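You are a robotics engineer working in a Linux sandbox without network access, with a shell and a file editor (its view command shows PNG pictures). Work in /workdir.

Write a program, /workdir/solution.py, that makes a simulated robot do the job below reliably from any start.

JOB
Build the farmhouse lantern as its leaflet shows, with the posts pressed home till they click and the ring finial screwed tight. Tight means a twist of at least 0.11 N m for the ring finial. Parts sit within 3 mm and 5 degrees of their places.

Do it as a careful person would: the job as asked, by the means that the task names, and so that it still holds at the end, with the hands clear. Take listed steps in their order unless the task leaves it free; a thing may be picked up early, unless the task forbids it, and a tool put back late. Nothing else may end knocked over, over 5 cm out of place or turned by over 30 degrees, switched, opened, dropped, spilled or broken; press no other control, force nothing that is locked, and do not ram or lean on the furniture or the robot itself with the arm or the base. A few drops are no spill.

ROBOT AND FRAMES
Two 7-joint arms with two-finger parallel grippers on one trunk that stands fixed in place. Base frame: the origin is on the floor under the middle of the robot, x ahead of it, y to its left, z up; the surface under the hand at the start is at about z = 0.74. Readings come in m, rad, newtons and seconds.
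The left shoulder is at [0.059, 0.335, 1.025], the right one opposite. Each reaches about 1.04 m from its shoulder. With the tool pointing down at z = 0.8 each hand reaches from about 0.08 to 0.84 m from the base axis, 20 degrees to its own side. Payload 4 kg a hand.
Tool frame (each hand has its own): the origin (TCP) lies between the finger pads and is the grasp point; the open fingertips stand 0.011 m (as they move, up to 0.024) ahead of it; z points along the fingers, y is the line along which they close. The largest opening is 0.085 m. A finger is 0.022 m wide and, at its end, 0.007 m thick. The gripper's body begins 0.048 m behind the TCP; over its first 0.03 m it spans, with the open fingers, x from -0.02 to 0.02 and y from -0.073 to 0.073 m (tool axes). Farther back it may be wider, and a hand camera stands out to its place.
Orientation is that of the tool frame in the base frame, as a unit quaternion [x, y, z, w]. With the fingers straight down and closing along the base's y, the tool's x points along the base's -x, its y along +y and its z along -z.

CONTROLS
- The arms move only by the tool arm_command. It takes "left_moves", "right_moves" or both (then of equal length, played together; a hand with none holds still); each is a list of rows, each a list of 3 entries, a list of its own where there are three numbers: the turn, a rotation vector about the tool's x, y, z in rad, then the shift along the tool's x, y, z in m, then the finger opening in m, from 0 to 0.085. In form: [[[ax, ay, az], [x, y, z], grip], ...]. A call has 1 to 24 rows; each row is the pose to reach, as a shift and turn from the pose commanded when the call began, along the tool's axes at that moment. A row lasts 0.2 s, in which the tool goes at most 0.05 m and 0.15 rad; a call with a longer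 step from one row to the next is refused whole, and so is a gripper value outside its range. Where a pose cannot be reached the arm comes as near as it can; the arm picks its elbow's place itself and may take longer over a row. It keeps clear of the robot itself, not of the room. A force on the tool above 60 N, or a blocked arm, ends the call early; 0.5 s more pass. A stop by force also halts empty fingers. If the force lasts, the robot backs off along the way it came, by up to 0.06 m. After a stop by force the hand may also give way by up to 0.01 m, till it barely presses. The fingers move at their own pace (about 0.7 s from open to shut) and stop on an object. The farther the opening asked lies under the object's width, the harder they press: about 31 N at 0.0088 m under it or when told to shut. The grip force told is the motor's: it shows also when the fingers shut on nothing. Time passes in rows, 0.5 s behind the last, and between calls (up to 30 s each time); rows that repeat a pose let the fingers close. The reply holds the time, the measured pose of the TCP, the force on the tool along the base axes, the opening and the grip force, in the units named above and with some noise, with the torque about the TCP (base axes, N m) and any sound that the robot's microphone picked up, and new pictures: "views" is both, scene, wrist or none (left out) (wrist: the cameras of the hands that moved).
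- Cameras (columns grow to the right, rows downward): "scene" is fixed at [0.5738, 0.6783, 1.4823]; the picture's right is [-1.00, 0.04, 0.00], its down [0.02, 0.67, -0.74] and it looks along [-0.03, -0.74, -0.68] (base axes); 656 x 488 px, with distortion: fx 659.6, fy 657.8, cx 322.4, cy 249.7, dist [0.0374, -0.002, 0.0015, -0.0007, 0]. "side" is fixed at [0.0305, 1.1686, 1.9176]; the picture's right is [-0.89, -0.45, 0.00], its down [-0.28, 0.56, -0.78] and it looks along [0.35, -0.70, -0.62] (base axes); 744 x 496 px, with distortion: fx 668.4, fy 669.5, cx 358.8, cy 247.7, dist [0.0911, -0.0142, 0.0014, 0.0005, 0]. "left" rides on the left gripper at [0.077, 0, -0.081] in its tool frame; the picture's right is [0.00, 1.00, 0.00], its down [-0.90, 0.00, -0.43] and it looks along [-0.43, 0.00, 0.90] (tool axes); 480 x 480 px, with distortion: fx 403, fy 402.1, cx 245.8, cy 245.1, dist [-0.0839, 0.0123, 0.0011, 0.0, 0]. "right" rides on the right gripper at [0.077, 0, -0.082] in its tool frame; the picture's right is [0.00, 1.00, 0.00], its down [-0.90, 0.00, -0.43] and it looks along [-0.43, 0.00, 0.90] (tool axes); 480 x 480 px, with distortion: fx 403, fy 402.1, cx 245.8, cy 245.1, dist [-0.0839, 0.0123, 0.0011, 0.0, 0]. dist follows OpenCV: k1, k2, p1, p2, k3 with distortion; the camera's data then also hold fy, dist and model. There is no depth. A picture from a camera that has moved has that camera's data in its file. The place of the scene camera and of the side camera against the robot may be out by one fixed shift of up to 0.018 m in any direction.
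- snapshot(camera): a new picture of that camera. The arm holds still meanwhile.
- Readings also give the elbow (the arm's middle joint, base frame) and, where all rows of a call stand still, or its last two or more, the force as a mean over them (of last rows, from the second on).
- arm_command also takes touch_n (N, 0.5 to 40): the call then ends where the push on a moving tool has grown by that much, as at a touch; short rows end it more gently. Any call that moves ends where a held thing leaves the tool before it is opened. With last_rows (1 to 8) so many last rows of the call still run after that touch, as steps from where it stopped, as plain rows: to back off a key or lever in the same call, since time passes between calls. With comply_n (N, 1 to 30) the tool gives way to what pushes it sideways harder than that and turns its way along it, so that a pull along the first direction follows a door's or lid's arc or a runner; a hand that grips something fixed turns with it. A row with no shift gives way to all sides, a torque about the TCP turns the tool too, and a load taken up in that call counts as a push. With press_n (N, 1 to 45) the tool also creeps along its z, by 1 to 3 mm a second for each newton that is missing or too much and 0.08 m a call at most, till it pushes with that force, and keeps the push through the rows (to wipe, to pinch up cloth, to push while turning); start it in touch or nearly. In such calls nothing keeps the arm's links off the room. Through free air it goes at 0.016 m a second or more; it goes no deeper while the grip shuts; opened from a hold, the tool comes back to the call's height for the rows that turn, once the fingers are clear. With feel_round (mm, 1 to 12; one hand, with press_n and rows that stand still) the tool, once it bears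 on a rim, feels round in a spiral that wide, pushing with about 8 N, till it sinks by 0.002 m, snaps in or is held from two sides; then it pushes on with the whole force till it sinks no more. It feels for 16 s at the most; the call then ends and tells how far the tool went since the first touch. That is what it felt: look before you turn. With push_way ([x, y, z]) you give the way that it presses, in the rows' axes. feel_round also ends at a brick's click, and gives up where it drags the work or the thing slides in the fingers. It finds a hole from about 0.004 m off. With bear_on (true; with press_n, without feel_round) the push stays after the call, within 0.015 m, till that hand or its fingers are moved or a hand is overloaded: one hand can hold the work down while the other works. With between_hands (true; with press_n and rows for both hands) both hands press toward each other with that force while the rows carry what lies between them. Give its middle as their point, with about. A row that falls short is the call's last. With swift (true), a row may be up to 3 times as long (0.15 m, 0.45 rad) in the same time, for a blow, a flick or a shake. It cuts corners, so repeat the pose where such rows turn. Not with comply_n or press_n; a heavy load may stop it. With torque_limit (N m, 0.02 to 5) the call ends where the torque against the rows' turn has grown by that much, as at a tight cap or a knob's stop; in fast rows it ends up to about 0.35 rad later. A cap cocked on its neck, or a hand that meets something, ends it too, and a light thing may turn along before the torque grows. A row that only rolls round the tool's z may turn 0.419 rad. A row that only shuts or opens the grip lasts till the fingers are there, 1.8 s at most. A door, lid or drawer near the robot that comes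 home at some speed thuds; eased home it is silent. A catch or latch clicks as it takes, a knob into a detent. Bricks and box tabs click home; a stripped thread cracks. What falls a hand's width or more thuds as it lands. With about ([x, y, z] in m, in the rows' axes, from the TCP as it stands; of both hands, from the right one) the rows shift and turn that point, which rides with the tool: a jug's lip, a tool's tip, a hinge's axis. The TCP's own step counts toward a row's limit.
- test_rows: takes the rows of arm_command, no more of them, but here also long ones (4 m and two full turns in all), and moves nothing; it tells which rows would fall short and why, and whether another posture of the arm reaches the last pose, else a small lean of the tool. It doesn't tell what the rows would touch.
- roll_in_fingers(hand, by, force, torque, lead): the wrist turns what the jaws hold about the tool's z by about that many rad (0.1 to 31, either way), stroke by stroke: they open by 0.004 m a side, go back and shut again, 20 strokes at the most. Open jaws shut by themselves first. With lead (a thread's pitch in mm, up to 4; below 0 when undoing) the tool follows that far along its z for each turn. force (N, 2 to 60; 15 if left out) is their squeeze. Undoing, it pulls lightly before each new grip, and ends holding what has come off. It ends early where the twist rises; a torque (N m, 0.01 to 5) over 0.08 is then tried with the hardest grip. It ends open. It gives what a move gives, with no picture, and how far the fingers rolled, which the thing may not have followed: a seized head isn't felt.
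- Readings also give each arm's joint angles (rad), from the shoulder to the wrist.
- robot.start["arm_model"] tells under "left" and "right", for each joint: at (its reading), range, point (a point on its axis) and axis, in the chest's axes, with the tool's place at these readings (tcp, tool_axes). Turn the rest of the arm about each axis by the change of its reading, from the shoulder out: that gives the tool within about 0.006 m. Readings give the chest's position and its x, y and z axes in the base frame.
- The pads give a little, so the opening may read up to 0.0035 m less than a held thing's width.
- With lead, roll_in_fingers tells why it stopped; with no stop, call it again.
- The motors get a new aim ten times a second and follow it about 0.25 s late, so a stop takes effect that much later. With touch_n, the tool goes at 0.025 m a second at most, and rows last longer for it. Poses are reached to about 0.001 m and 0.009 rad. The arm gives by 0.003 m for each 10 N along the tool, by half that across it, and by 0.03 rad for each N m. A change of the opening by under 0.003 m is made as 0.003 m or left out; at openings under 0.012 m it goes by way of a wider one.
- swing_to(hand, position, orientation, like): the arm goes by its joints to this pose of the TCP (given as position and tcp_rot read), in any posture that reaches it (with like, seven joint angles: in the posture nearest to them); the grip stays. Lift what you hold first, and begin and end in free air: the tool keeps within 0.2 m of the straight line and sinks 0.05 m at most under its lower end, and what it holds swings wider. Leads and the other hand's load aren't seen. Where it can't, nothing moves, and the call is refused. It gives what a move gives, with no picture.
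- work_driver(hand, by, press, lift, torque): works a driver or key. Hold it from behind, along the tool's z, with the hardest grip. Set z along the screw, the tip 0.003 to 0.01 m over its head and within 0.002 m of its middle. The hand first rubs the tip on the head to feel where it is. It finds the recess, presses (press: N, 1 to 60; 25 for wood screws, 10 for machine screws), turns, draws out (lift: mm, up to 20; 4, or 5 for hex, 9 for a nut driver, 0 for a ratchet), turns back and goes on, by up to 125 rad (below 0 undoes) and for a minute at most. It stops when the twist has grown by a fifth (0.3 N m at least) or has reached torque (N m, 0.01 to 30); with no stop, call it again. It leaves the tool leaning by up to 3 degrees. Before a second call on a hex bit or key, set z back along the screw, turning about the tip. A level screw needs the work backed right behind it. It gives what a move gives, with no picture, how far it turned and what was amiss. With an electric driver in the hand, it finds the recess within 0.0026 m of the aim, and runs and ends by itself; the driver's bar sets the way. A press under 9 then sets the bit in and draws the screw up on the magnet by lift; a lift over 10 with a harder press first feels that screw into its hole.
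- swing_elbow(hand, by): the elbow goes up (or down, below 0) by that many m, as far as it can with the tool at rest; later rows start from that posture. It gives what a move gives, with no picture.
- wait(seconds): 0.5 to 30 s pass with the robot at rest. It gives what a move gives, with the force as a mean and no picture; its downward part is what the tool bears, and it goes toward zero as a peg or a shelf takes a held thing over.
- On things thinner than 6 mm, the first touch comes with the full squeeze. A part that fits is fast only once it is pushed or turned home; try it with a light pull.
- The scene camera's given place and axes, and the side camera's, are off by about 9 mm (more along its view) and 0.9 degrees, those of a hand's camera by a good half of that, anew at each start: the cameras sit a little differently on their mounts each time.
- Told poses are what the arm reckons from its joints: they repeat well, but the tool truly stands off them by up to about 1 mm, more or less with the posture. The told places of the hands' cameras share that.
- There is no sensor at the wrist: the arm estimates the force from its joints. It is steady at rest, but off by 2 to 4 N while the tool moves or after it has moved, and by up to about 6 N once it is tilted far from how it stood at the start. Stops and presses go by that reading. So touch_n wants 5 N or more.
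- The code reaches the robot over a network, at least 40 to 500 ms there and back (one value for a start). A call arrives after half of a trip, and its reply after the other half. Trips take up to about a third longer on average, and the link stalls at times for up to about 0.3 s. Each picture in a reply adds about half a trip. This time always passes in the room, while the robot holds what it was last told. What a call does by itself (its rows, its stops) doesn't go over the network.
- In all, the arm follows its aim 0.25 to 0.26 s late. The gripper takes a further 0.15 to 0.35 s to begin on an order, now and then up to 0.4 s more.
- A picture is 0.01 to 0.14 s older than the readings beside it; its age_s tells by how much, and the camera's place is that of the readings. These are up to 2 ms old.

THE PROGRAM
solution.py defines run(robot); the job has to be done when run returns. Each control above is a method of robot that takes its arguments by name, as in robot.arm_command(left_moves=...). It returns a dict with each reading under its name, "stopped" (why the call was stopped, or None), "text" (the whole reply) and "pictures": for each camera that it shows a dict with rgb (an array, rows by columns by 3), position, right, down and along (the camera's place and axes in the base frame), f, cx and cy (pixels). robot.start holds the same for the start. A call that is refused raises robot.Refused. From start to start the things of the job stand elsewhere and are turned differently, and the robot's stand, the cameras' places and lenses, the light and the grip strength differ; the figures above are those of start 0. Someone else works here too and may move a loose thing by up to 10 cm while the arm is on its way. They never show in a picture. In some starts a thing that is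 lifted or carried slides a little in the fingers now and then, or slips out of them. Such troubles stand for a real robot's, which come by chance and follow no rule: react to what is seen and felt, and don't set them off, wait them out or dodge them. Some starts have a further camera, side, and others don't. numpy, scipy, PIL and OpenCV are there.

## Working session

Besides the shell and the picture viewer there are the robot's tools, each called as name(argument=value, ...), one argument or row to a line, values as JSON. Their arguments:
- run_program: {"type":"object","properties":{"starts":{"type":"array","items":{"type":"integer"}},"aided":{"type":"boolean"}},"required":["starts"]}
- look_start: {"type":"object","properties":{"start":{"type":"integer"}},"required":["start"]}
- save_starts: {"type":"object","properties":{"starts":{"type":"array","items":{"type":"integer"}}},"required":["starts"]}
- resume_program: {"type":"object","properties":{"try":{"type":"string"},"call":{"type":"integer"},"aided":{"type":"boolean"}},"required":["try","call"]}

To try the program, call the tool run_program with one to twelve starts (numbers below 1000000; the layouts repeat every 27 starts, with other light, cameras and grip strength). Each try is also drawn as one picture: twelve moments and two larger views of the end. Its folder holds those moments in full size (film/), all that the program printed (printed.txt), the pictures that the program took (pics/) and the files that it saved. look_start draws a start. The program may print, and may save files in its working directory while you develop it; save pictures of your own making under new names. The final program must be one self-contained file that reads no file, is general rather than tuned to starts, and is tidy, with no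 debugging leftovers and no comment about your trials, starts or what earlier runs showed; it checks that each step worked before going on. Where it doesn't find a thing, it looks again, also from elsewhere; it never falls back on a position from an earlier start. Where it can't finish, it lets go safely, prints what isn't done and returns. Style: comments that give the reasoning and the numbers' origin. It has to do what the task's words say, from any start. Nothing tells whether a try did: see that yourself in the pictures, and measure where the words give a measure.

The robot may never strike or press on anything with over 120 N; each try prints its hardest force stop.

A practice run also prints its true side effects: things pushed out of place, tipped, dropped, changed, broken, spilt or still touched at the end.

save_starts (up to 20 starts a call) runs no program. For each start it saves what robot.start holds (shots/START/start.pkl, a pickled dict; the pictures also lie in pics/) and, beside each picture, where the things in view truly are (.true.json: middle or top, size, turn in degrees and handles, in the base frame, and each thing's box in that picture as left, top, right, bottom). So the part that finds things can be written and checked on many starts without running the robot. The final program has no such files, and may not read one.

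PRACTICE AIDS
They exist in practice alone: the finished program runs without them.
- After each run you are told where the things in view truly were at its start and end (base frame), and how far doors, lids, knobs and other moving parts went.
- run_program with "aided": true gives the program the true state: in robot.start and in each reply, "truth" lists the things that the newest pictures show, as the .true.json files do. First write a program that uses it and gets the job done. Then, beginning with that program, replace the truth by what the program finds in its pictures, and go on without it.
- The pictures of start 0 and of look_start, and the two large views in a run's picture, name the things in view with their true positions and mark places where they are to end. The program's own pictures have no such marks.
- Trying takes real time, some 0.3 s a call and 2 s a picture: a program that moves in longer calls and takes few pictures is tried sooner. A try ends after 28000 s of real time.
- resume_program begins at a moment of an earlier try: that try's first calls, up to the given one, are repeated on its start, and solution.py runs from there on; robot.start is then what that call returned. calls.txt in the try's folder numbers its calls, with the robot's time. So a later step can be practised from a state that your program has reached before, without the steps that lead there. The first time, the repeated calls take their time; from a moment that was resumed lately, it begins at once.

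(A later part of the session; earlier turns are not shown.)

```bash
cd /workdir && ls && wc -l src/*.py && cat build.sh && cat src/d_arm.py
```

```text
build.sh
dev
old
pics
runs
shots
solution.py
src
start0
tmp
   305 src/a_geom.py
   243 src/b_view.py
   277 src/c_parts.py
   353 src/d_arm.py
   178 src/e_find.py
   356 src/f_scene.py
   262 src/g_plan.py
   156 src/h_align.py
   457 src/i_work.py
   347 src/j_job.py
  2934 total
#!/bin/bash
# build.sh [dev [extra files]]: joins the modules into solution.py
cd /workdir
cat src/[a-z]_*.py > tmp/new.py
if [ "$1" = dev ]; then shift; cat dev/wrap.py "$@" >> tmp/new.py; fi
python3 -m py_compile tmp/new.py && cp tmp/new.py solution.py && wc -l solution.py


# ------------------------------------------------------------------------------------------
# The arms
# ------------------------------------------------------------------------------------------

WIDE_OPEN = 0.085


@lru_cache(maxsize=None)
def finger_solids(opening_mm):
    """Both fingers with their links, pads first, in the tool's frame (from side views of a hand)."""
    half, tip = opening_mm / 2, fingertip(opening_mm * MM) / MM
    knuckle, heel = (half + 7.5, tip - 44.5), (half + 25.5, tip - 51)
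    crank = np.array([56.9, -65.2]) + np.array([5.2, -24.4]) * opening_mm / 85

    def link(half_x, side, *joints):
        return Solid([(x, side * (y + dy), z + dz) for x in (half_x, -half_x) for y, z in joints
                      for dy, dz, _ in circle(6, 0, count=6)])

    solids = [Solid(box(11, 3.5, tip - 37.5, tip, 0, side * (half + 3.5))) for side in (1, -1)]
    for side in (1, -1):
        solids += [Solid(box(10.5, 3, tip - 40, tip - 6, 0, side * (half + 10))), link(14, side, knuckle, heel),
                   link(19.5, side, knuckle, (13.2, -77.5)), link(14, side, heel, crank), link(19.5, side, crank, (30, -84))]
    return solids


PALM = [Solid(box(20, 22, -60, -48), box(20, 42, -96, -75)),
        Solid(circle(39, -250, count=12), circle(39, -95, count=12)),
        Solid(box(15, 23, -117, -78, -40)),
        Solid([(x, y, z) for y in (15, -15) for x, z in ((37, -125), (37, -112), (64, -90), (89, -79), (100, -101), (75, -115))]),
        Solid(box(26, 47, -163, -134, 56))]


def pads_shape():
    """The outlines of the dark pads, 1.5 mm thick, when the fingers are wide open. Their corners are rounded."""
    s, half, tip = Shape(dark=True), WIDE_OPEN / MM / 2, fingertip(WIDE_OPEN) / MM
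    for side in (1, -1):
        s.edge((-7, side * half, tip), (7, side * half, tip), -side * Y, Z)
        s.edge((-11, side * half, tip - 5), (-11, side * half, tip - 33), -side * Y, -X)
        s.edge((11, side * (half + 1.5), tip - 5), (11, side * (half + 1.5), tip - 33), X, side * Y)
    return s


PADS = pads_shape()
ROLLING_HAND = [Solid(circle(108, -170, count=16), circle(108, -75, count=16), circle(50, 25, count=16))]


def hand_solids(opening):
    return finger_solids(int(round(opening / MM))) + PALM


def tool_pose(place, yaw, lean):
    """Fingers down, the camera on the side that yaw points to, the fingers tipped that way by lean."""
    return upright(place, yaw) @ turn(X * np.pi) @ turn(Y * lean)


class Arm:
    """The geometry of one arm: a ball joint at the shoulder, an elbow and a ball joint at the
    wrist. The real one has offsets of some mm, which is near enough to choose postures by."""

    GIRTH = 0.05
    SWIVELS = np.array([0, 25, -20]) * DEG   # the elbow, outward from straight above

    def __init__(self, start, name):
        model = start["arm_model"][name]
        joints = np.array(model["point"] + [model["tcp"]])
        self.side = 1 if name == "left" else -1
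        self.shoulder = np.array(start["chest position"]) + [joints[0, 0], joints[0, 1], joints[1, 2]]
        self.upper, self.fore, self.wrist = norm(np.diff(joints[1::2], axis=0))
        # The last 6 mm of the full stretch take the elbow through 15 degrees; it lags there.
        self.reach = self.upper + self.fore - 0.007
        self.limits = np.array(model["range"])[:, 1]
        self.signs = np.array([-1, 1, 1, 1, 1, 1, 1] if name == "left" else [1, 1, -1, 1, -1, 1, -1])
        self.links = [[Solid(circle(self.GIRTH / MM, -40, count=8), circle(self.GIRTH / MM, length / MM + 40, count=8))]
                      for length in (self.upper, self.fore, 0.03)]
        self.shunned = []   # postures that the robot wouldn't swing to, or in which a grasp has failed
        self.misses = []    # tool poses at which a grasp has failed in this step
        # Out of the other hand's way, and above all that can stand on the table.
        self.parked = self.postures(tool_pose((0.36, self.side * 0.41, 1.1), self.side * 15 * DEG, 10 * DEG)[None, None])[0][0, 0]

    def forward(self, joints):
        """For rows of joint angles: the places of shoulder, elbow and wrist, and the tool's pose."""
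        t = np.atleast_2d(joints) * self.signs
        upper = Rotation.from_euler("ZY", t[:, :2])
        fore = upper * Rotation.from_euler("ZY", t[:, 2:4])
        hand = fore * Rotation.from_euler("ZYZ", t[:, 4:] + [0, 0, np.pi])
        elbow = self.shoulder + upper.apply(Z) * self.upper
        wrist = elbow + fore.apply(Z) * self.fore
        tools = np.tile(np.eye(4), (len(t), 1, 1))
        tools[:, :3, :3], tools[:, :3, 3] = hand.as_matrix(), wrist + hand.apply(Z) * self.wrist
        return np.stack([np.broadcast_to(self.shoulder, elbow.shape), elbow, wrist], 1), tools

    def elbow(self, span, swivel):
        """The elbow's place for a place of the wrist, both counted from the shoulder."""
        stretch, along = np.minimum(norm(span), self.reach)[..., None], unit(span)
        ahead = np.minimum((self.upper ** 2 - self.fore ** 2 + stretch ** 2) / (2 * stretch), self.upper)
        above = unit(Z - along * along[..., 2:])
        outward = np.cross(above, along) * self.side
        return ahead * along + np.sqrt(np.maximum(self.upper ** 2 - ahead ** 2, 0)) * (np.cos(swivel) * above + np.sin(swivel) * outward)

    def backward(self, tools, swivel, flip):
        """Joint angles for tool poses, and how far the wrist is from the shoulder."""
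        span = tools[:, :3, 3] - tools[:, :3, 2] * self.wrist - self.shoulder
        elbow = self.elbow(span, swivel)
        back = np.where((elbow[:, :2] * span[:, :2]).sum(1) < 0, -1, 1)
        first = np.c_[heading(elbow * back[:, None]), back * np.arccos(unit(elbow)[:, 2])]
        upper = Rotation.from_euler("ZY", first)
        f = upper.inv().apply(unit(span - elbow))
        second = np.c_[heading(f), np.arccos(np.clip(f[:, 2], -1, 1))]
        M = (upper * Rotation.from_euler("ZY", second)).inv().as_matrix() @ tools[:, :3, :3]
        third = np.c_[heading(M[:, :, 2] * flip), flip * np.arccos(np.clip(M[:, 2, 2], -1, 1)),
                      np.arctan2(-flip * M[:, 2, 1], flip * M[:, 2, 0])]
        return np.c_[first, second, third] * self.signs, norm(span)

    def strain(self, joints, stretch):
        """How awkward postures are. Near a joint's end, at full stretch and where two axes line
        up, straight moves make the elbow wander off or fall short."""
        q = np.abs(joints)
        cost = ((q[:, 2] / 1.2) ** 2 + (q[:, 4] / 1.8) ** 2 + (q[:, 6] / 2.1) ** 4 + (q[:, 5] / 1.9) ** 8
                + 3 * np.exp(-(q[:, 5] / 0.3) ** 2) + 0.7 * np.exp(-(q[:, 1] / 0.15) ** 2)
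                + (np.maximum(stretch - self.reach + 0.04, 0) / 0.028) ** 2
                + sum(1.5 * (np.abs(joints - shunned).max(1) < 0.3) for shunned in self.shunned))
        return np.where((q > self.limits - 0.12).any(1) | (stretch > self.reach + 1e-4), np.inf, cost)

    def postures(self, tools):
        """For rows of tool poses that lie on a short way each: the least awkward joint angles that
        follow the way, and their strain (inf: out of reach)."""
        count, stops = tools.shape[:2]
        ways = [self.backward(tools.reshape(-1, 4, 4), swivel, flip) for swivel in self.SWIVELS for flip in (1, -1)]
        joints = np.array([way[0] for way in ways]).reshape(-1, count, stops, 7)
        costs = np.array([self.strain(*way) for way in ways]).reshape(-1, count, stops).max(2)
        costs = np.where(np.ptp(joints, axis=2).max(2) < 1, costs, np.inf) + np.repeat(np.abs(self.SWIVELS), 2)[:, None]
        best = costs.argmin(0), np.arange(count)
        return joints[best], costs[best]

    def following(self, tool, joints):
        """The joint angles that a straight move from this posture to a pose nearby ends in, or None."""
        (shoulder, elbow, wrist), = self.forward(joints)[0]
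        along = unit(wrist - shoulder)
        above = unit(Z - along * along[2])
        swivel = np.arctan2((elbow - shoulder) @ np.cross(above, along) * self.side, (elbow - shoulder) @ above)
        ways = [self.backward(tool[None], swivel, flip) for flip in (1, -1)]
        q, stretch = min(ways, key=lambda way: norm(way[0][0] - joints))
        return q[0] if np.isfinite(self.strain(q, stretch)[0]) and np.abs(q[0] - joints).max() < 1.2 else None

    def eased(self, tools, pivots, most):
        """Tool poses, leant about points toward the shoulder as far as the arm's reach and the
        wrist's bend ask for."""
        wrists = tools[..., :3, 3] - tools[..., :3, 2] * self.wrist
        span = wrists - self.shoulder
        axis = np.cross(span, wrists - pivots)
        too_far = 1.08 * (norm(span) - self.reach + 0.5 * MM) * norm(span) / np.maximum(norm(axis), 1e-6)
        too_bent = np.arccos((unit(span - self.elbow(span, 0.0)) * tools[..., :3, 2]).sum(-1).clip(-1, 1)) - self.limits[5] + 0.14
        lean = np.clip(np.maximum(too_far, too_bent), 0, most)
        R = Rotation.from_rotvec((unit(axis) * lean[..., None]).reshape(-1, 3)).as_matrix().reshape(tools.shape[:-2] + (3, 3))
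        leant = tools.copy()
        leant[..., :3, 3] -= pivots
        leant[..., :3, :] = R @ leant[..., :3, :]
        leant[..., :3, 3] += pivots
        return leant

    def balls(self, places, tool):
        """Centres of balls that fill the arm from above the shoulder to the hand."""
        stops = np.vstack([places, backed(tool, self.wrist - 0.06)[:3, 3]])
        return np.vstack([np.linspace(a, b, n) for a, b, n in zip(stops, stops[1:], (9, 7, 2))])[2:]

    def limbs(self, joints, tool, opening, padding=0.0):
        """The bodies of the arm and the hand in a posture."""
        stops = np.vstack([self.forward(joints)[0][0], tool[:3, 3]])
        return [Body(hand_solids(opening), tool, padding)] + [
            Body(link, shift(a) @ swing(Z, b - a), padding) for link, a, b in zip(self.links, stops, stops[1:])]


class Robot:
    """The line to the robot: the newest readings, and what the microphone has picked up."""

    def __init__(self, robot):
        self.robot, self.readings, self.clicks = robot, robot.start, 0
        self.hands = Hand(self, "left"), Hand(self, "right")

    def call(self, control, **arguments):
        try:
            reply = getattr(self.robot, control)(**arguments)
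        except self.robot.Refused as refusal:
            raise NoWay(f"{control} was refused: {refusal}") from refusal
        if "left_position" in reply:
            self.readings = reply
        heard = [line for line in reply["text"].splitlines() if line.startswith("heard")]
        self.clicks += any("snap" in line or "click" in line for line in heard)
        return reply


class Hand(Arm):
    """One arm as it stands, with its camera, and the ways to move it."""

    def __init__(self, line, name):
        start = line.readings
        super().__init__(start, name)
        self.line, self.name = line, name
        self.order = WIDE_OPEN
        self.load = None
        self.lens = start["pictures"][name]
        self.told_mount = inv(self.T) @ camera_pose(self.lens)
        self.mount = self.told_mount
        self.note_aim(None)

    def reading(self, what):
        return np.array(self.line.readings[f"{self.name}_{what}"])

    @property
    def T(self):
        return pose(Rotation.from_quat(self.reading("tcp_rot")).as_matrix(), self.reading("position"))

    @property
    def joints(self):
        return self.reading("joint angles")

    @property
    def opening(self):
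        return float(self.reading("opening"))

    @property
    def is_parked(self):
        return apart(self.T, self.forward(self.parked)[1][0])[0] < 20 * MM

    @property
    def other(self):
        return next(hand for hand in self.line.hands if hand is not self)

    def bodies(self, padding=0.0):
        return self.limbs(self.joints, self.T, self.opening, padding)

    def view(self, picture):
        """The camera's axes are told to one more decimal than the tool's, so they give the turn."""
        tool = pose(camera_pose(picture)[:3, :3] @ self.told_mount[:3, :3].T, self.T[:3, 3])
        view = View(picture, [tool, self.mount], [Body(finger_solids(int(round(self.opening / MM))), tool)] + self.other.bodies())
        view.hand = self
        return view

    def aimed(self, target, distance, yaw, lean):
        """The tool pose from which the camera looks straight at a point."""
        T = tool_pose((0, 0, 0), yaw, lean)
        return shift(target - apply(T @ self.mount, distance * Z)) @ T

    def look(self):
        return self.view(self.line.call("snapshot", camera=self.name)["pictures"][self.name])

    def outcome(self, reply):
        """True if the move ended at the touch or the twist that was asked for; other stops raise."""
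        stopped = reply["stopped"] or ""
        if stopped and "asked" not in stopped:
            raise Mishap(stopped)
        if self.load and self.opening < self.load.width - 4.5 * MM:
            raise Mishap(f"the {self.load.kind.name} has slipped out")
        return bool(stopped)

    def play(self, poses, **options):
        """Go through these poses, one a row. True if that ended at a touch or a twist asked for."""
        for first in range(0, len(poses), 24):
            these = poses[first:first + 24]
            steps = [to_six(inv(self.aim) @ T) for T in these]
            rows = [[step[:3].tolist(), step[3:].tolist(), self.order] for step in steps]
            reply = self.line.call("arm_command", **{f"{self.name}_moves": rows}, **options)
            self.note_aim(None if reply["stopped"] or "press_n" in options else these[-1], norm(steps[-1][3:]) > 1 * MM)
            if self.outcome(reply):
                return True
        return False

    def note_aim(self, asked, moved=True):
        """Rows count from the commanded pose, which isn't told. The joints move in steps of 0.1
        degrees, so each move lands about 0.4 mm off it by chance. Undoing the last such error
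        would only add it to the next; the mean over several moves tells the commanded pose."""
        distance, angle = (np.inf, np.inf) if asked is None else apart(asked, self.T)
        if distance > 2 * MM or angle > 0.6 * DEG:
            self.aim, self.landings = self.T, 1
        else:
            self.landings = min(self.landings + moved, 6)
            self.aim = between(asked, self.T, moved / self.landings)

    def glide(self, *stops, step=0.02, turn_step=0.08, **options):
        """Straight lines through these poses, so far and so much round in each row."""
        poses = [self.aim]
        for stop in stops:
            start = poses[-1]
            distance, angle = apart(start, stop)
            count = max(1, int(np.ceil(max(distance / step, angle / turn_step))))
            poses += [between(start, stop, (k + 1) / count) for k in range(count)]
        return self.play(poses[1:], **options)

    @property
    def rolled(self):
        """How far the wrist stands from its middle, turning about the fingers."""
        return self.joints[6] * self.signs[6]

    @property
    def twist(self):
        """The torque against a clockwise roll."""
        return -self.reading("moment") @ self.T[:3, 2]

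    def roll(self, angle, step, **options):
        count = int(np.ceil(abs(angle) / step - 1e-6))
        return self.play([self.aim @ turn(Z * angle * (k + 1) / count) for k in range(count)], **options)

    def press(self, force, rows=6):
        """Push straight down. The push stays until the hand is moved."""
        self.play([self.aim] * rows, press_n=force, push_way=(-self.T[2, :3]).tolist())

    def grip(self, opening):
        if abs(opening - self.order) > 1e-4:
            self.order = float(np.clip(opening, 0.0, WIDE_OPEN))
            self.play([self.aim])

    def stages(self, goal):
        """Postures on the straight way of the joints, so close that the tool bulges by 30 mm at most
        between two. None has a straight wrist, whose two rolls a pose doesn't tell apart."""
        start = self.joints
        for count in range(int(np.abs(goal - start).max() / 0.9) + 1, 9):
            places = self.forward(np.linspace(start, goal, 2 * count + 1))[1][:, :3, 3]
            if norm(places[1::2] - (places[:-1:2] + places[2::2]) / 2).max() < 30 * MM:
                break
        stops = np.linspace(start, goal, count + 1)[1:-1]
        if start[5] * goal[5] < 0:
            bends = np.copysign(np.maximum(np.abs(stops[:, 5]), 0.15), stops[:, 5])
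            stops = start + np.outer(np.clip((bends - start[5]) / (goal[5] - start[5]), 0, 1), goal - start)
        return stops

    def swing_to(self, T, joints):
        """Where a swing would bulge by 90 mm or more, the robot may choose a way of its own, blind to
        the room; so go in stages. True if all of them were made."""
        return all(self.swing(self.forward(stop)[1][0], stop) for stop in self.stages(joints)) and self.swing(T, joints)

    def swing(self, T, joints):
        """The robot refuses a swing that comes near itself. Rows along the same path are never
        refused, but may fall short or end in another posture. True if the swing was made."""
        quaternion = Rotation.from_matrix(T[:3, :3]).as_quat()
        try:
            reply = self.line.call("swing_to", hand=self.name, position=T[:3, 3].tolist(), orientation=quaternion.tolist(), like=joints.tolist())
        except NoWay:
            self.shunned.append(joints)
            for stop in [*self.forward(np.linspace(self.joints, joints, 13)[1:-1])[1], T]:
                self.glide(stop)
                if apart(self.T, stop)[0] > 10 * MM:
                    break
            return False
        self.note_aim(None)
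        self.outcome(reply)
        return True


def camera_pose(picture):
    u, _, v = np.linalg.svd(np.c_[picture["right"], picture["down"], picture["along"]])
    return pose(u @ v, picture["position"])
```

```bash
cd /workdir && cp -r src old/src_033 && (OMP_NUM_THREADS=1 timeout 500 python3 dev/mock.py "[0,2,12,25]" > tmp/mockA.txt 2>&1 &) ; OMP_NUM_THREADS=1 timeout 500 python3 dev/mock.py "[16,18,21,7]" > tmp/mockB.txt 2>&1; sleep 5; tail -n 30 tmp/mockA.txt | cut -c1-200; tail -n 30 tmp/mockB.txt | cut -c1-200; head -30 dev/mock.py
```

```text
layout 16 t 848 swings 121 short rows 6 ['approach', 'grip', 'play', 'call'] cpu 42
layout 18 t 895 swings 138 short rows 0  cpu 42
layout 21 t 894 swings 135 short rows 0  cpu 40
layout 7 t 988 swings 168 short rows 0  cpu 41
exec(open('/workdir/dev/lay.py').read())
import copy,traceback
class Mock:
    """Kinematics only."""
    class Refused(Exception): pass
    def __init__(s):
        s.start=START;s.state={k:v for k,v in START.items() if k!='pictures'};s.t=0;s.swings=0;s.width={}
    def bind(s,W): s.W=W;s.H={h.name:h for h in W.hands};s.cmd={n:h.T for n,h in s.H.items()}
    def put(s,n,T,q):
        s.cmd[n]=T;s.state=dict(s.state);s.state.update({n+'_position':T[:3,3].copy(),n+'_tcp_rot':Rotation.from_matrix(T[:3,:3]).as_quat(),n+'_joint angles':q,'text':'','stopped':None})
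    def swing_to(s,hand,position,orientation,like):
        s.t+=2+2*np.abs(np.array(like)-s.H[hand].joints).max();s.swings+=1
        s.put(hand,pose(Rotation.from_quat(orientation).as_matrix(),position),np.array(like));return s.state
    def arm_command(s,**kw):
        n='left' if 'left_moves' in kw else 'right';rows=kw[n+'_moves'];h=s.H[n];q=h.joints;T0=T=s.cmd[n];s.t+=0.6+0.2*len(rows)
        if 'touch_n' in kw and any(f.name=='press_home' for f in traceback.extract_stack()[-5:-4]): rows=rows[:4]
        if traceback.extract_stack()[-4].name=='wring': rows=[]
        g=h.order
        for r,p,g in rows:
            N=T0@from_six(np.r_[r,p]);d,a=apart(T,N);T=N
            if d>0.05 or a>(0.419 if norm(np.array(r)[:2])<1e-3 else 0.15): print('   ROW TOO LONG',d,a,[f.name for f in traceback.extract_stack()[-5:-1]])
            f=h.following(T,q)
            if f is None: s.short=getattr(s,'short',0)+1;s.where=[f.name for f in traceback.extract_stack()[-5:-1]]
            else: q=f
        s.put(n,T,q);s.state[n+'_opening']=max(g,s.width.get(n,0),0.0066*bool(s.W.scene.fitted(FINIAL)))
        if 'press_n' in kw: s.state['text']='heard: snap'
        if 'touch_n' in kw and any(f.name=='press_home' for f in traceback.extract_stack()[-5:-4]): s.state['stopped']='asked'
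        if 'torque_limit' in kw and s.W.seat:
            s.strokes=getattr(s,'strokes',0)+1
            if s.W.seat.to_go(s.W.scene.fitted(FINIAL)[0].T)<0.2*MM: s.state['stopped']='asked';s.state[n+'_moment']=[0,0,0.5]
```

```bash
cd /workdir && cat src/i_work.py
```

```text
# ------------------------------------------------------------------------------------------
# Getting about, looking round, taking and leaving parts
# ------------------------------------------------------------------------------------------

TOUCH = 6   # N; the force estimate wanders by up to 4 N in a move


class Worker:
    """Both hands and what they know of the table."""

    def __init__(self, robot):
        self.line = Robot(robot)
        self.hands = self.left, self.right = self.line.hands
        self.scene = Scene(table_height=0.74)
        self.glimpses = []   # close views in which a part wasn't where it was thought to be
        self.first_views = [hand.view(hand.lens) for hand in self.hands]

    # -- moving --

    def space(self, hand, others=None, opening=None):
        """The room of a hand. others stands for the other arm, if that is not to be taken as it is."""
        load = hand.load and Body(hand.load.kind.shape.solids, hand.load.local)
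        bodies = self.scene.obstacles(hand.load) + (hand.other.bodies(20 * MM) if others is None else others)
        return Space(hand, Room(bodies), hand.opening if opening is None else opening, load)

    def get_clear(self, hand):
        """Draw a hand out of a tight place: straight up with a load, else as best it goes."""
        space = self.space(hand, hand.other.bodies())
        if space.gap(hand.T, hand.joints) > CLEAR - 5 * MM:
            return
        back = -hand.T[:3, 2]
        pivot = apply(hand.load.T, hand.load.kind.feet.mean(0)) if hand.load else None
        ways = [space.way_out(hand.T, hand.joints, direction, pivot, worst=-np.inf)
                for direction in ([Z] if hand.load else [back, Z, unit(back + Z)])]
        way = max(filter(None, ways), key=lambda way: way.gap, default=None)
        hand.play(way.tools[1:] if way else [raised(hand.T, k * 10 * MM) for k in range(1, 9)])

    def travel(self, hand, tool, joints, make_room=True):
        """Bring a hand to a pose in the clear, parking the other one if that is in the way."""
        for attempt in range(4):
            self.get_clear(hand)
            route = self.space(hand).route(hand.joints, joints)
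            if make_room and (route is None or attempt == 2):
                self.park(hand.other)
                route = self.space(hand).route(hand.joints, joints)
            if route is None:
                break
            if len(route) == 1 and np.abs(joints - hand.joints).max() < 0.25:
                hand.glide(tool)
            else:
                all(hand.swing_to(T, via) for T, via in zip([*hand.forward(route)[1][:-1], tool], route))
            if np.less(apart(hand.T, tool), (8 * MM, 3 * DEG)).all():
                return
        raise NoWay(f"the {hand.name} hand has no clear way")

    def park(self, hand):
        if not hand.is_parked:
            self.travel(hand, hand.forward(hand.parked)[1][0], hand.parked, make_room=False)

    def reach_in(self, tools, costs, opening, favourite):
        """Lower the empty fingers of the hand that can do it best to one of these poses. Returns that hand."""
        choices = [(cost + (hand is not favourite), tool, joints, hand) for hand in self.hands
                   for cost, tool, joints in self.reachable(hand, tools, costs)]
        for _, tool, joints, hand in sorted(choices, key=lambda choice: choice[0]):
            way = self.space(hand, [], opening).way_out(tool, joints, Z, worst=0.5 * MM)
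            if way:
                self.get_clear(hand)
                hand.grip(opening)
                if self.space(hand, opening=opening).way_out(tool, joints, Z, worst=way.gap - 0.1 * MM) is None:
                    self.park(hand.other)
                self.travel(hand, way.tools[-1], way.joints)
                if hand.glide(tool, step=4 * MM, touch_n=TOUCH):
                    raise Mishap("the fingers met something on their way down")
                return hand
        raise Mishap("no hand reaches there")

    @staticmethod
    def reachable(hand, tools, costs):
        """Those of the poses that a hand reaches, with their joint angles and whole cost, cheapest first."""
        joints, strains = hand.postures(np.array(tools)[:, None])
        costs = strains + costs + 0.15 * np.abs(joints[:, 0] - hand.joints).max(1)
        return [(costs[k], tools[k], joints[k, 0]) for k in np.argsort(costs) if np.isfinite(costs[k])]

    # -- looking round --

    def see(self, target, distance=0.45, yaw=0, lean=25, hand=None):
        """A view of a point from about this side, by default with the free hand on its side; [] if there is none."""
        hand = hand or (self.left if target[1] > self.scene.board[1, 3] + 0.05 else self.right)
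        hand = hand.other if hand.load else hand
        changes = np.array([(d, y, n) for d in (0, 1, 2) for y in (-2, -1, 0, 1, 2) for n in (-1, 0, 1, 2)])
        tools = [hand.aimed(target, distance + 0.05 * d, (yaw + 20 * y) * DEG, (lean + 10 * n) * DEG) for d, y, n in changes]
        space = self.space(hand, others=[], opening=WIDE_OPEN)
        clear = (choice for choice in self.reachable(hand, tools, (changes ** 2).sum(1)) if space.gap(*choice[1:]) >= CLEAR)
        for _, tool, joints in islice(clear, 0, 12, 4):
            if self.post(hand, tool, joints):
                return [hand.look()]
        return []

    def post(self, hand, tool, joints, make_room=True):
        """Bring a free hand to a place from which it is to look. False if it can't get there."""
        self.get_clear(hand)
        hand.grip(WIDE_OPEN)
        try:
            self.travel(hand, tool, joints, make_room)
        except NoWay:
            return False
        return True

    def sweeps(self, near=None):
        """Views of the table, a few at a time, each lot from other sides than the last. The cameras
        take in 0.5 m from a height of 0.45 m."""
        if near is not None:
            yield self.see(np.array([*near[:2], self.scene.board[2, 3]]), 0.4)
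        for x, yaw, lean in ((0, 0, 25), (-0.27, 0, 10), (-0.12, 40, 35), (0.08, -40, 45)):
            yield sum((self.see(apply(self.scene.board, (x, y, 0)), 0.45, yaw, lean) for y in (-0.32, -0.05, 0.25)), [])

    def survey(self):
        """Find the base, calibrate the cameras on it, and find the other parts."""
        scene = self.scene
        views = list(self.first_views)
        scene.parts, scene.base = [], None
        for wide in self.sweeps():
            if found := scene.seek(BASE, wide, scene.LIKELY):
                break
        else:
            raise Mishap("the base is not to be seen")
        scene.base = Part(BASE, found[0])
        scene.parts.append(scene.base)
        for hand in self.hands[::-1]:
            for yaw, lean in ((-70, 55), (20, 10)):
                views += self.see(scene.base.T[:3, 3], 0.33, hand.side * yaw, lean, hand)
        if scene.calibrate(wide + views) < 0.5:
            raise Mishap("the views of the base disagree")
        scene.find_board(wide + views)
        scene.take_stock(wide)
        self.search()

    def search(self, views=(), near=None):
        """Look for the missing parts, from more and more sides. Meanwhile the hands keep high."""
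        scene, views, sweeps = self.scene, list(views), self.sweeps(near)
        while scene.missing() and (lot := next(sweeps, None)) is not None:
            views += lot
            for part in scene.loose():
                if any(scene.gone(part, view) for view in lot):
                    scene.parts.remove(part)
            scene.take_stock(views, fallen=True)
        scene.take_stock(views, [scene.POSSIBLE], fallen=True)
        scene.wary = False

    def find_lantern(self):
        """Look at the lantern from two sides and follow it, if it has been moved. Returns the views."""
        scene = self.scene
        target = scene.base.T[:3, 3] + 0.05 * Z
        views = self.see(target, 0.4, -50, 50) + self.see(target, 0.4, 50, 50)
        if not (scene.follow_lantern(views) or scene.follow_lantern(views + self.see(target, 0.55, 0, 15))):
            raise Mishap("the lantern is not to be seen")
        return views

    def strike(self, part):
        """Strike a part from the scene, to be looked for again."""
        self.scene.last_seen = part.middle
        self.scene.parts.remove(part)
        if part.host in self.hands:
            part.host.load = None

    def lose(self, part, why):
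        """Give up a try at a part. Unless it is held, where it lies is now in doubt."""
        if part.host not in self.hands:
            self.strike(part)
        raise Mishap(why)

    def check_on(self, part, *views):
        """Bring a loose part's pose up to date, and make sure that the others in view lie as they did."""
        scene, kind = self.scene, part.kind
        T, edges, _ = scene.refine_askew(kind, part.T, views, [part], spread=2.5 * MM)
        if edges < 0.3 or edges < 0.55 and verdict(scene.scans(views, kind, part), kind.shape, T)[0] < 0.5:
            self.glimpses = list(views)
            self.lose(part, f"the {kind.name} is no longer where it was")
        if kind is PANEL and tilt_of(T) < 10 * DEG:
            # The hand sees it edge-on, so the fit wanders along the slot, in which it has no play.
            T = T @ shift(-(inv(part.T) @ T)[1, 3] * Y)
        part.local = T
        if kind.marks and tilt_of(T) > 30 * DEG:
            part.proof += scene.way_round(part, views)
            if part.proof < 0:
                part.local, part.proof = kind.upended(T), -part.proof
        for other in scene.loose():
            if other is not part and any(scene.gone(other, view) for view in views):
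                self.lose(other, f"the {other.kind.name} is no longer where it was")

    def examine(self, part):
        """Look closely at a loose part: from above, and at the end that faces the robot."""
        along = wrap(heading(part.T[:3, 2]), np.pi) / DEG * (tilt_of(part.T) > 30 * DEG)
        if views := self.see(part.middle, 0.22) + self.see(part.middle, 0.22, along, 60):
            self.check_on(part, *views)

    # -- taking --

    def approach(self, plan):
        self.get_clear(plan.hand)
        plan.hand.grip(plan.take.opening)
        self.travel(plan.hand, plan.take.back.tools[-1], plan.take.back.joints, make_room=plan.part.host not in self.hands)

    def close_on(self, plan, look):
        """Close in on a part and shut the fingers, looking again on the way, since someone may move it."""
        hand, part, grasp = plan.hand, plan.part, plan.grasp

        def square():
            return part.kind.nearest(part.T, plan.take.T) @ grasp.T

        def miss(why):
            hand.shunned.append(hand.joints)
            hand.misses.append(square())
            hand.grip(plan.take.opening)
            self.lose(part, f"the fingers {why} the {part.kind.name}")

        for back in (42 * MM, 0, 0):
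            look()
            tool = hand.eased(backed(square(), back), part.T[:3, 3], part.kind.cant)
            if apart(hand.T, tool)[0] > 1 * MM and hand.glide(tool, step=5 * MM, touch_n=TOUCH + 2):
                break
        # Round a flat part the fingertips come within 1 mm of the board, and may touch it.
        if back or apart(hand.T, tool)[0] > 2.2 * MM:
            miss("met something on the way to")
        hand.grip(0.0)
        if not grasp.width - 3.5 * MM < hand.opening < grasp.width + 3 * MM:
            miss("didn't shut on")
        # The pads have centred and squared the part; along them it stays where it was.
        off = to_six(inv(hand.T) @ square())
        part.host, part.local, part.width = hand, from_six(off * [0, 1, 0, 1, 0, 1]) @ inv(grasp.T), hand.opening
        hand.load = part

    def take(self, plan):
        part = plan.part

        def look():
            self.check_on(part, plan.hand.look())
            if apart(part.kind.nearest(part.T, plan.take.T), plan.take.T)[1] > 9 * DEG:
                raise Askew(f"the {part.kind.name} lies otherwise than it seemed from afar")

        self.close_on(plan, look)
        self.get_clear(plan.hand)

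    def hand_over(self, first, second, seat):
        """Lift a part with one hand and pass it to the other."""
        giver, part = first.hand, first.part

        def look():
            part.local = self.gauge_held(part, seat, [giver.look(), giver.other.look()]).grip

        self.approach(first)
        self.take(first)
        self.park(second.hand)
        self.travel(giver, first.leave.up.tools[-1], first.leave.up.joints)
        self.approach(second)
        self.close_on(second, look)
        giver.load = None
        giver.grip(first.leave.opening)
        giver.glide(backed(giver.T, 70 * MM), step=8 * MM)
        self.park(giver)

    def aside_plan(self, part):
        """A plan to put a part on a bare spot of the board, upright if a hand can manage that."""
        scene, kind = self.scene, part.kind
        sites = [Site(hand, kind, kind.lifts, part.T, 20 * MM, scene.obstacles(part)) for hand in self.hands if not part.host]
        lifts = list(dict.fromkeys(grasp for site in sites for _, grasp, _ in site.workable(16)))
        if not (part.host or lifts):
            raise NoWay(f"no hand gets at the {kind.name}")
        for side in sorted((-0.22, 0.0, 0.22), key=lambda side: abs(side - part.T[1, 3] + scene.board[1, 3])):
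            spots = [spot for view in self.see(apply(scene.board, (-0.03, side, 0))) for spot in scene.bare_spots(view)]
            for poses in kind.on_board:
                goals = [scene.resting(kind, shift(spot) @ T @ shift(-kind.shape.middle)) for spot in spots for T in poses]
                plan = held_plan(scene, part.host, goals, 10 * MM) if part.host else best_plan(scene, self.hands, [part], lifts, goals, 10 * MM)
                if plan:
                    return plan
        raise NoWay(f"the {kind.name} can't be put on a bare spot")

    def move_aside(self, part):
        """Put a part, held or not, on a bare spot of the board."""
        plan = self.aside_plan(part)
        hand = plan.hand
        if not part.host:
            self.approach(plan)
            self.take(plan)
        self.travel(hand, plan.leave.up.tools[-1], plan.leave.up.joints)
        down = plan.leave.T @ inv(part.local)
        if not hand.glide(raised(down, 4 * MM), step=2.5 * MM, touch_n=TOUCH):
            hand.glide(raised(down, -2 * MM), step=1 * MM, touch_n=TOUCH)
        self.let_go(hand, plan.leave.opening)
        part.local = plan.leave.T
        self.check_on(part, hand.look())

    # -- setting in --

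    def viewpoint(self, plan, seat, ways):
        """Where the free hand sees best how the part meets its seat, out of the way of these moves."""
        hand, observer, kind = plan.hand, plan.hand.other, seat.kind
        passing = [body for way in ways for T in way.tools[::6] + way.tools[-1:]
                   for body in hand.limbs(way.joints, T, plan.leave.opening, 20 * MM)]
        passing += [Body(kind.shape.solids, T @ inv(plan.grasp.T)) for T in plan.leave.up.tools[::5]]
        passing += [Body(ROLLING_HAND, plan.leave.up.tools[0], 20 * MM)] * (plan.part.host is self.scene.base)
        space = self.space(observer, passing, WIDE_OPEN)
        over = raised(plan.leave.T, kind.entry - kind.early + 3 * MM)
        target, held = apply(over, kind.feet.mean(0)), over @ plan.grasp.T
        screens = hand.limbs(plan.leave.up.joints, held, plan.grasp.width)
        own = View(hand.lens, [held, hand.mount], [Body(finger_solids(int(plan.grasp.width / MM)), held)])
        gauge = Gauge(self.scene, seat, plan.part, (held, inv(plan.grasp.T)))
        tools = [observer.aimed(target, distance, yaw * DEG, lean * DEG)
                 for distance in (0.2, 0.27, 0.35) for yaw in range(-120, 121, 20) for lean in (55, 75, 95)]
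        best, least = None, np.inf
        for cost, tool, joints in self.reachable(observer, [observer.T] + tools, np.r_[-0.5, np.zeros(len(tools))]):
            if cost < min(least - 2, 6) and space.gap(tool, joints) >= CLEAR:
                side = View(observer.lens, [tool, observer.mount], screens + [Body(finger_solids(85), tool)])
                cost += gauge.doubt([own, side]) / (0.03 * MM) + gauge.doubt([side]) / (0.6 * MM)
                if cost < least:
                    best, least = (tool, joints), cost
        return best

    def watch(self, plan, seat, ways):
        """Post the free hand beside the seat, or park it if it can't stand anywhere there."""
        observer = plan.hand.other
        for _ in range(3):
            viewpoint = self.viewpoint(plan, seat, ways)
            if viewpoint and (apart(viewpoint[0], observer.T)[0] < 2 * MM or self.post(observer, *viewpoint, make_room=False)):
                return
            if viewpoint:
                observer.shunned.append(viewpoint[1])
        self.park(observer)

    def gauge_held(self, part, seat, views):
        """Measure how a held part sits in the fingers. True fits agree by 0.55 to 1, false ones by
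        less. Most parts stay as they were taken, so a fit that has slid must be clearly better;
        only the finial rolls readily, which takes its foot a long way."""
        corners, far = part.kind.shape.corners, (20 if part.kind is FINIAL else 2.5) * MM

        def gauge(grip, reach):
            return Gauge(self.scene, seat, part, (views[0].chain[0], grip)).measure(views, reach)

        def merit(fitted):
            slide = norm(apply(fitted.grip, corners) - apply(part.local, corners)).max()
            return fitted.agreement - 0.4 * (1 - fitted.agreement) * ramp(slide, far / 2, far)

        best = max(gauge(part.local, 2.5), gauge(part.local, 7), key=merit)
        if best.agreement < 0.9:
            slid = max((gauge(grip, 4) for grip in slid_grips(views, part, part.local, 5)), key=merit)
            if merit(slid) > merit(best) + 0.02:
                best = gauge(slid.grip, 3)
        if best.agreement < 0.35:
            raise Mishap(f"the {part.kind.name} isn't in the fingers as it was")
        return best

    def align(self, part, seat):
        """Measure a held part against its seat. Returns the views."""
        views, before = [part.host.look(), part.host.other.look()], self.scene.base.T
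        gauge = self.gauge_held(part, seat, views)
        if gauge.lantern < 0.75 and self.scene.follow_lantern(views):
            gauge = self.gauge_held(part, seat, views)
        if gauge.lantern < 0.55 or apart(before, self.scene.base.T)[0] > 15 * MM:
            raise Mishap("the lantern is no longer where it was")
        gauge.adopt()
        return views

    def check_ends(self, part, views):
        """Of a part that has lain on its side, make sure in the hand which end is up. Its marks score
        -2 at the least when it is held right, and -8 or less when it is upside down."""
        if part.proof and (balance := self.scene.way_round(part, views)) < -4.5:
            part.local, part.proof = part.kind.upended(part.local), -balance
            raise Mishap(f"the {part.kind.name} is held upside down")

    def holding(self, part, seat, height):
        """The tool pose that holds a part so high over its seat."""
        goal = raised(seat.home(part.T), height)
        return part.host.eased(goal @ inv(part.local), apply(goal, part.kind.feet.mean(0)), 20 * DEG)

    def height(self, part, seat):
        return seat.error(part.T)[2, 3]

    def lower(self, part, seat, end):
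        """Move a held part along its seat's axis. True if it touched something."""
        start = self.height(part, seat)
        heights = np.linspace(start, end, int(abs(start - end) / (5 * MM)) + 2)[1:]
        return part.host.glide(*[self.holding(part, seat, height) for height in heights], touch_n=TOUCH)

    def seated(self, part, seat, entries):
        """Whether a held part is nearer to its seat than to the rim. After a touch the hand gives way by
        up to 2 mm. The finial has only 1.1 mm to go, so if it ends alike time and again, that is its seat."""
        kind = part.kind
        leeway = 0.3 * MM * max(entries - 1, 0) * (kind is FINIAL)
        return self.height(part, seat) < kind.early + min(0.55 * (kind.entry - kind.early), 4.2 * MM) + leeway

    def sink(self, part, seat, aside):
        """Lower a part from just over the rim till it touches: slowly past the rim and onto the seat.
        Arm and pads give by 1 mm for each newton, so the way goes on for 6 mm and more beyond either.
        It is one call, since a touch counts from the call's start."""
        kind = part.kind
        past = kind.entry - 6 * MM
        heights = np.r_[np.linspace(kind.entry + 0.5 * MM, past, 6), np.arange(past, 3 * MM, -20 * MM)[1:], np.arange(min(3 * MM, past), -9 * MM, -1.5 * MM)]
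        heights = np.unique(heights.clip(kind.early or None, np.inf))[::-1]
        part.host.play([shift(aside * (height >= past)) @ self.holding(part, seat, height) for height in heights], touch_n=TOUCH)

    def insert(self, part, seat):
        """Each entry meets the rim with its own chance error, so a second one mostly goes in where the
        first didn't; they spiral outward, since the measure itself may be 1.5 mm off. The part may
        slide in the fingers at a touch, so only a new measure tells whether it is in."""
        hand, over, clicks = part.host, part.kind.entry + 4 * MM, self.line.clicks
        hand.glide(self.holding(part, seat, self.height(part, seat)), step=5 * MM)
        self.lower(part, seat, over)
        for attempt in range(10):
            self.align(part, seat)
            if self.seated(part, seat, attempt) or self.line.clicks > clicks:
                return
            if self.height(part, seat) < over - 3 * MM:
                self.lower(part, seat, over)
            aside = 0.55 * MM * np.sqrt(attempt) * level(2.4 * attempt + yaw_of(seat.T))
            hand.glide(shift(aside) @ self.holding(part, seat, over - 2 * MM), step=2 * MM)
            self.sink(part, seat, aside)
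        if not seat.holds(part.T):
            raise Mishap(f"the {part.kind.name} doesn't go in")

    def let_go(self, hand, opening):
        """Open, and draw back along the fingers."""
        hand.load.pass_to(None)
        hand.load = None
        hand.grip(opening)
        self.get_clear(hand)

    def gauge_free(self, part, seat, views, bar=0.4):
        """Measure a part that stands at or near its seat. False if it isn't there."""
        def merit(gauge):
            """The edges of an empty seat can look like the part's, but then it is sunk into it, or lacks its colour."""
            T = product(gauge.chains[part])
            return gauge.agreement * (seat.error(T)[2, 3] > -4.5 * MM and self.scene.coloured(part, T, views))

        def measure():
            gauges = [Gauge(self.scene, seat, part, near=part.T).measure(views, 2.5)]
            for T in seat.guesses(part.T):
                gauges.append(Gauge(self.scene, seat, part, near=T).measure(views, 6))
                # False fits agree by 0.5 at most; the more guesses have failed, the less is asked.
                if max(gauge.agreement for gauge in gauges) > 0.67 - 0.01 * len(gauges):
                    break
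            return max(gauges, key=merit)

        best = measure()
        if best.lantern < 0.75 and self.scene.follow_lantern(views):
            best = measure()
        found = merit(best) > bar
        if found:
            best.adopt()
        return found

    def count_in(self, part, seat):
        """From now on a part that sits right goes with the base."""
        T = part.T
        part.host, part.anchor, part.place = self.scene.base, seat.anchor, inv(seat.anchor.T) @ seat.home(T)
        part.settle(T)
```

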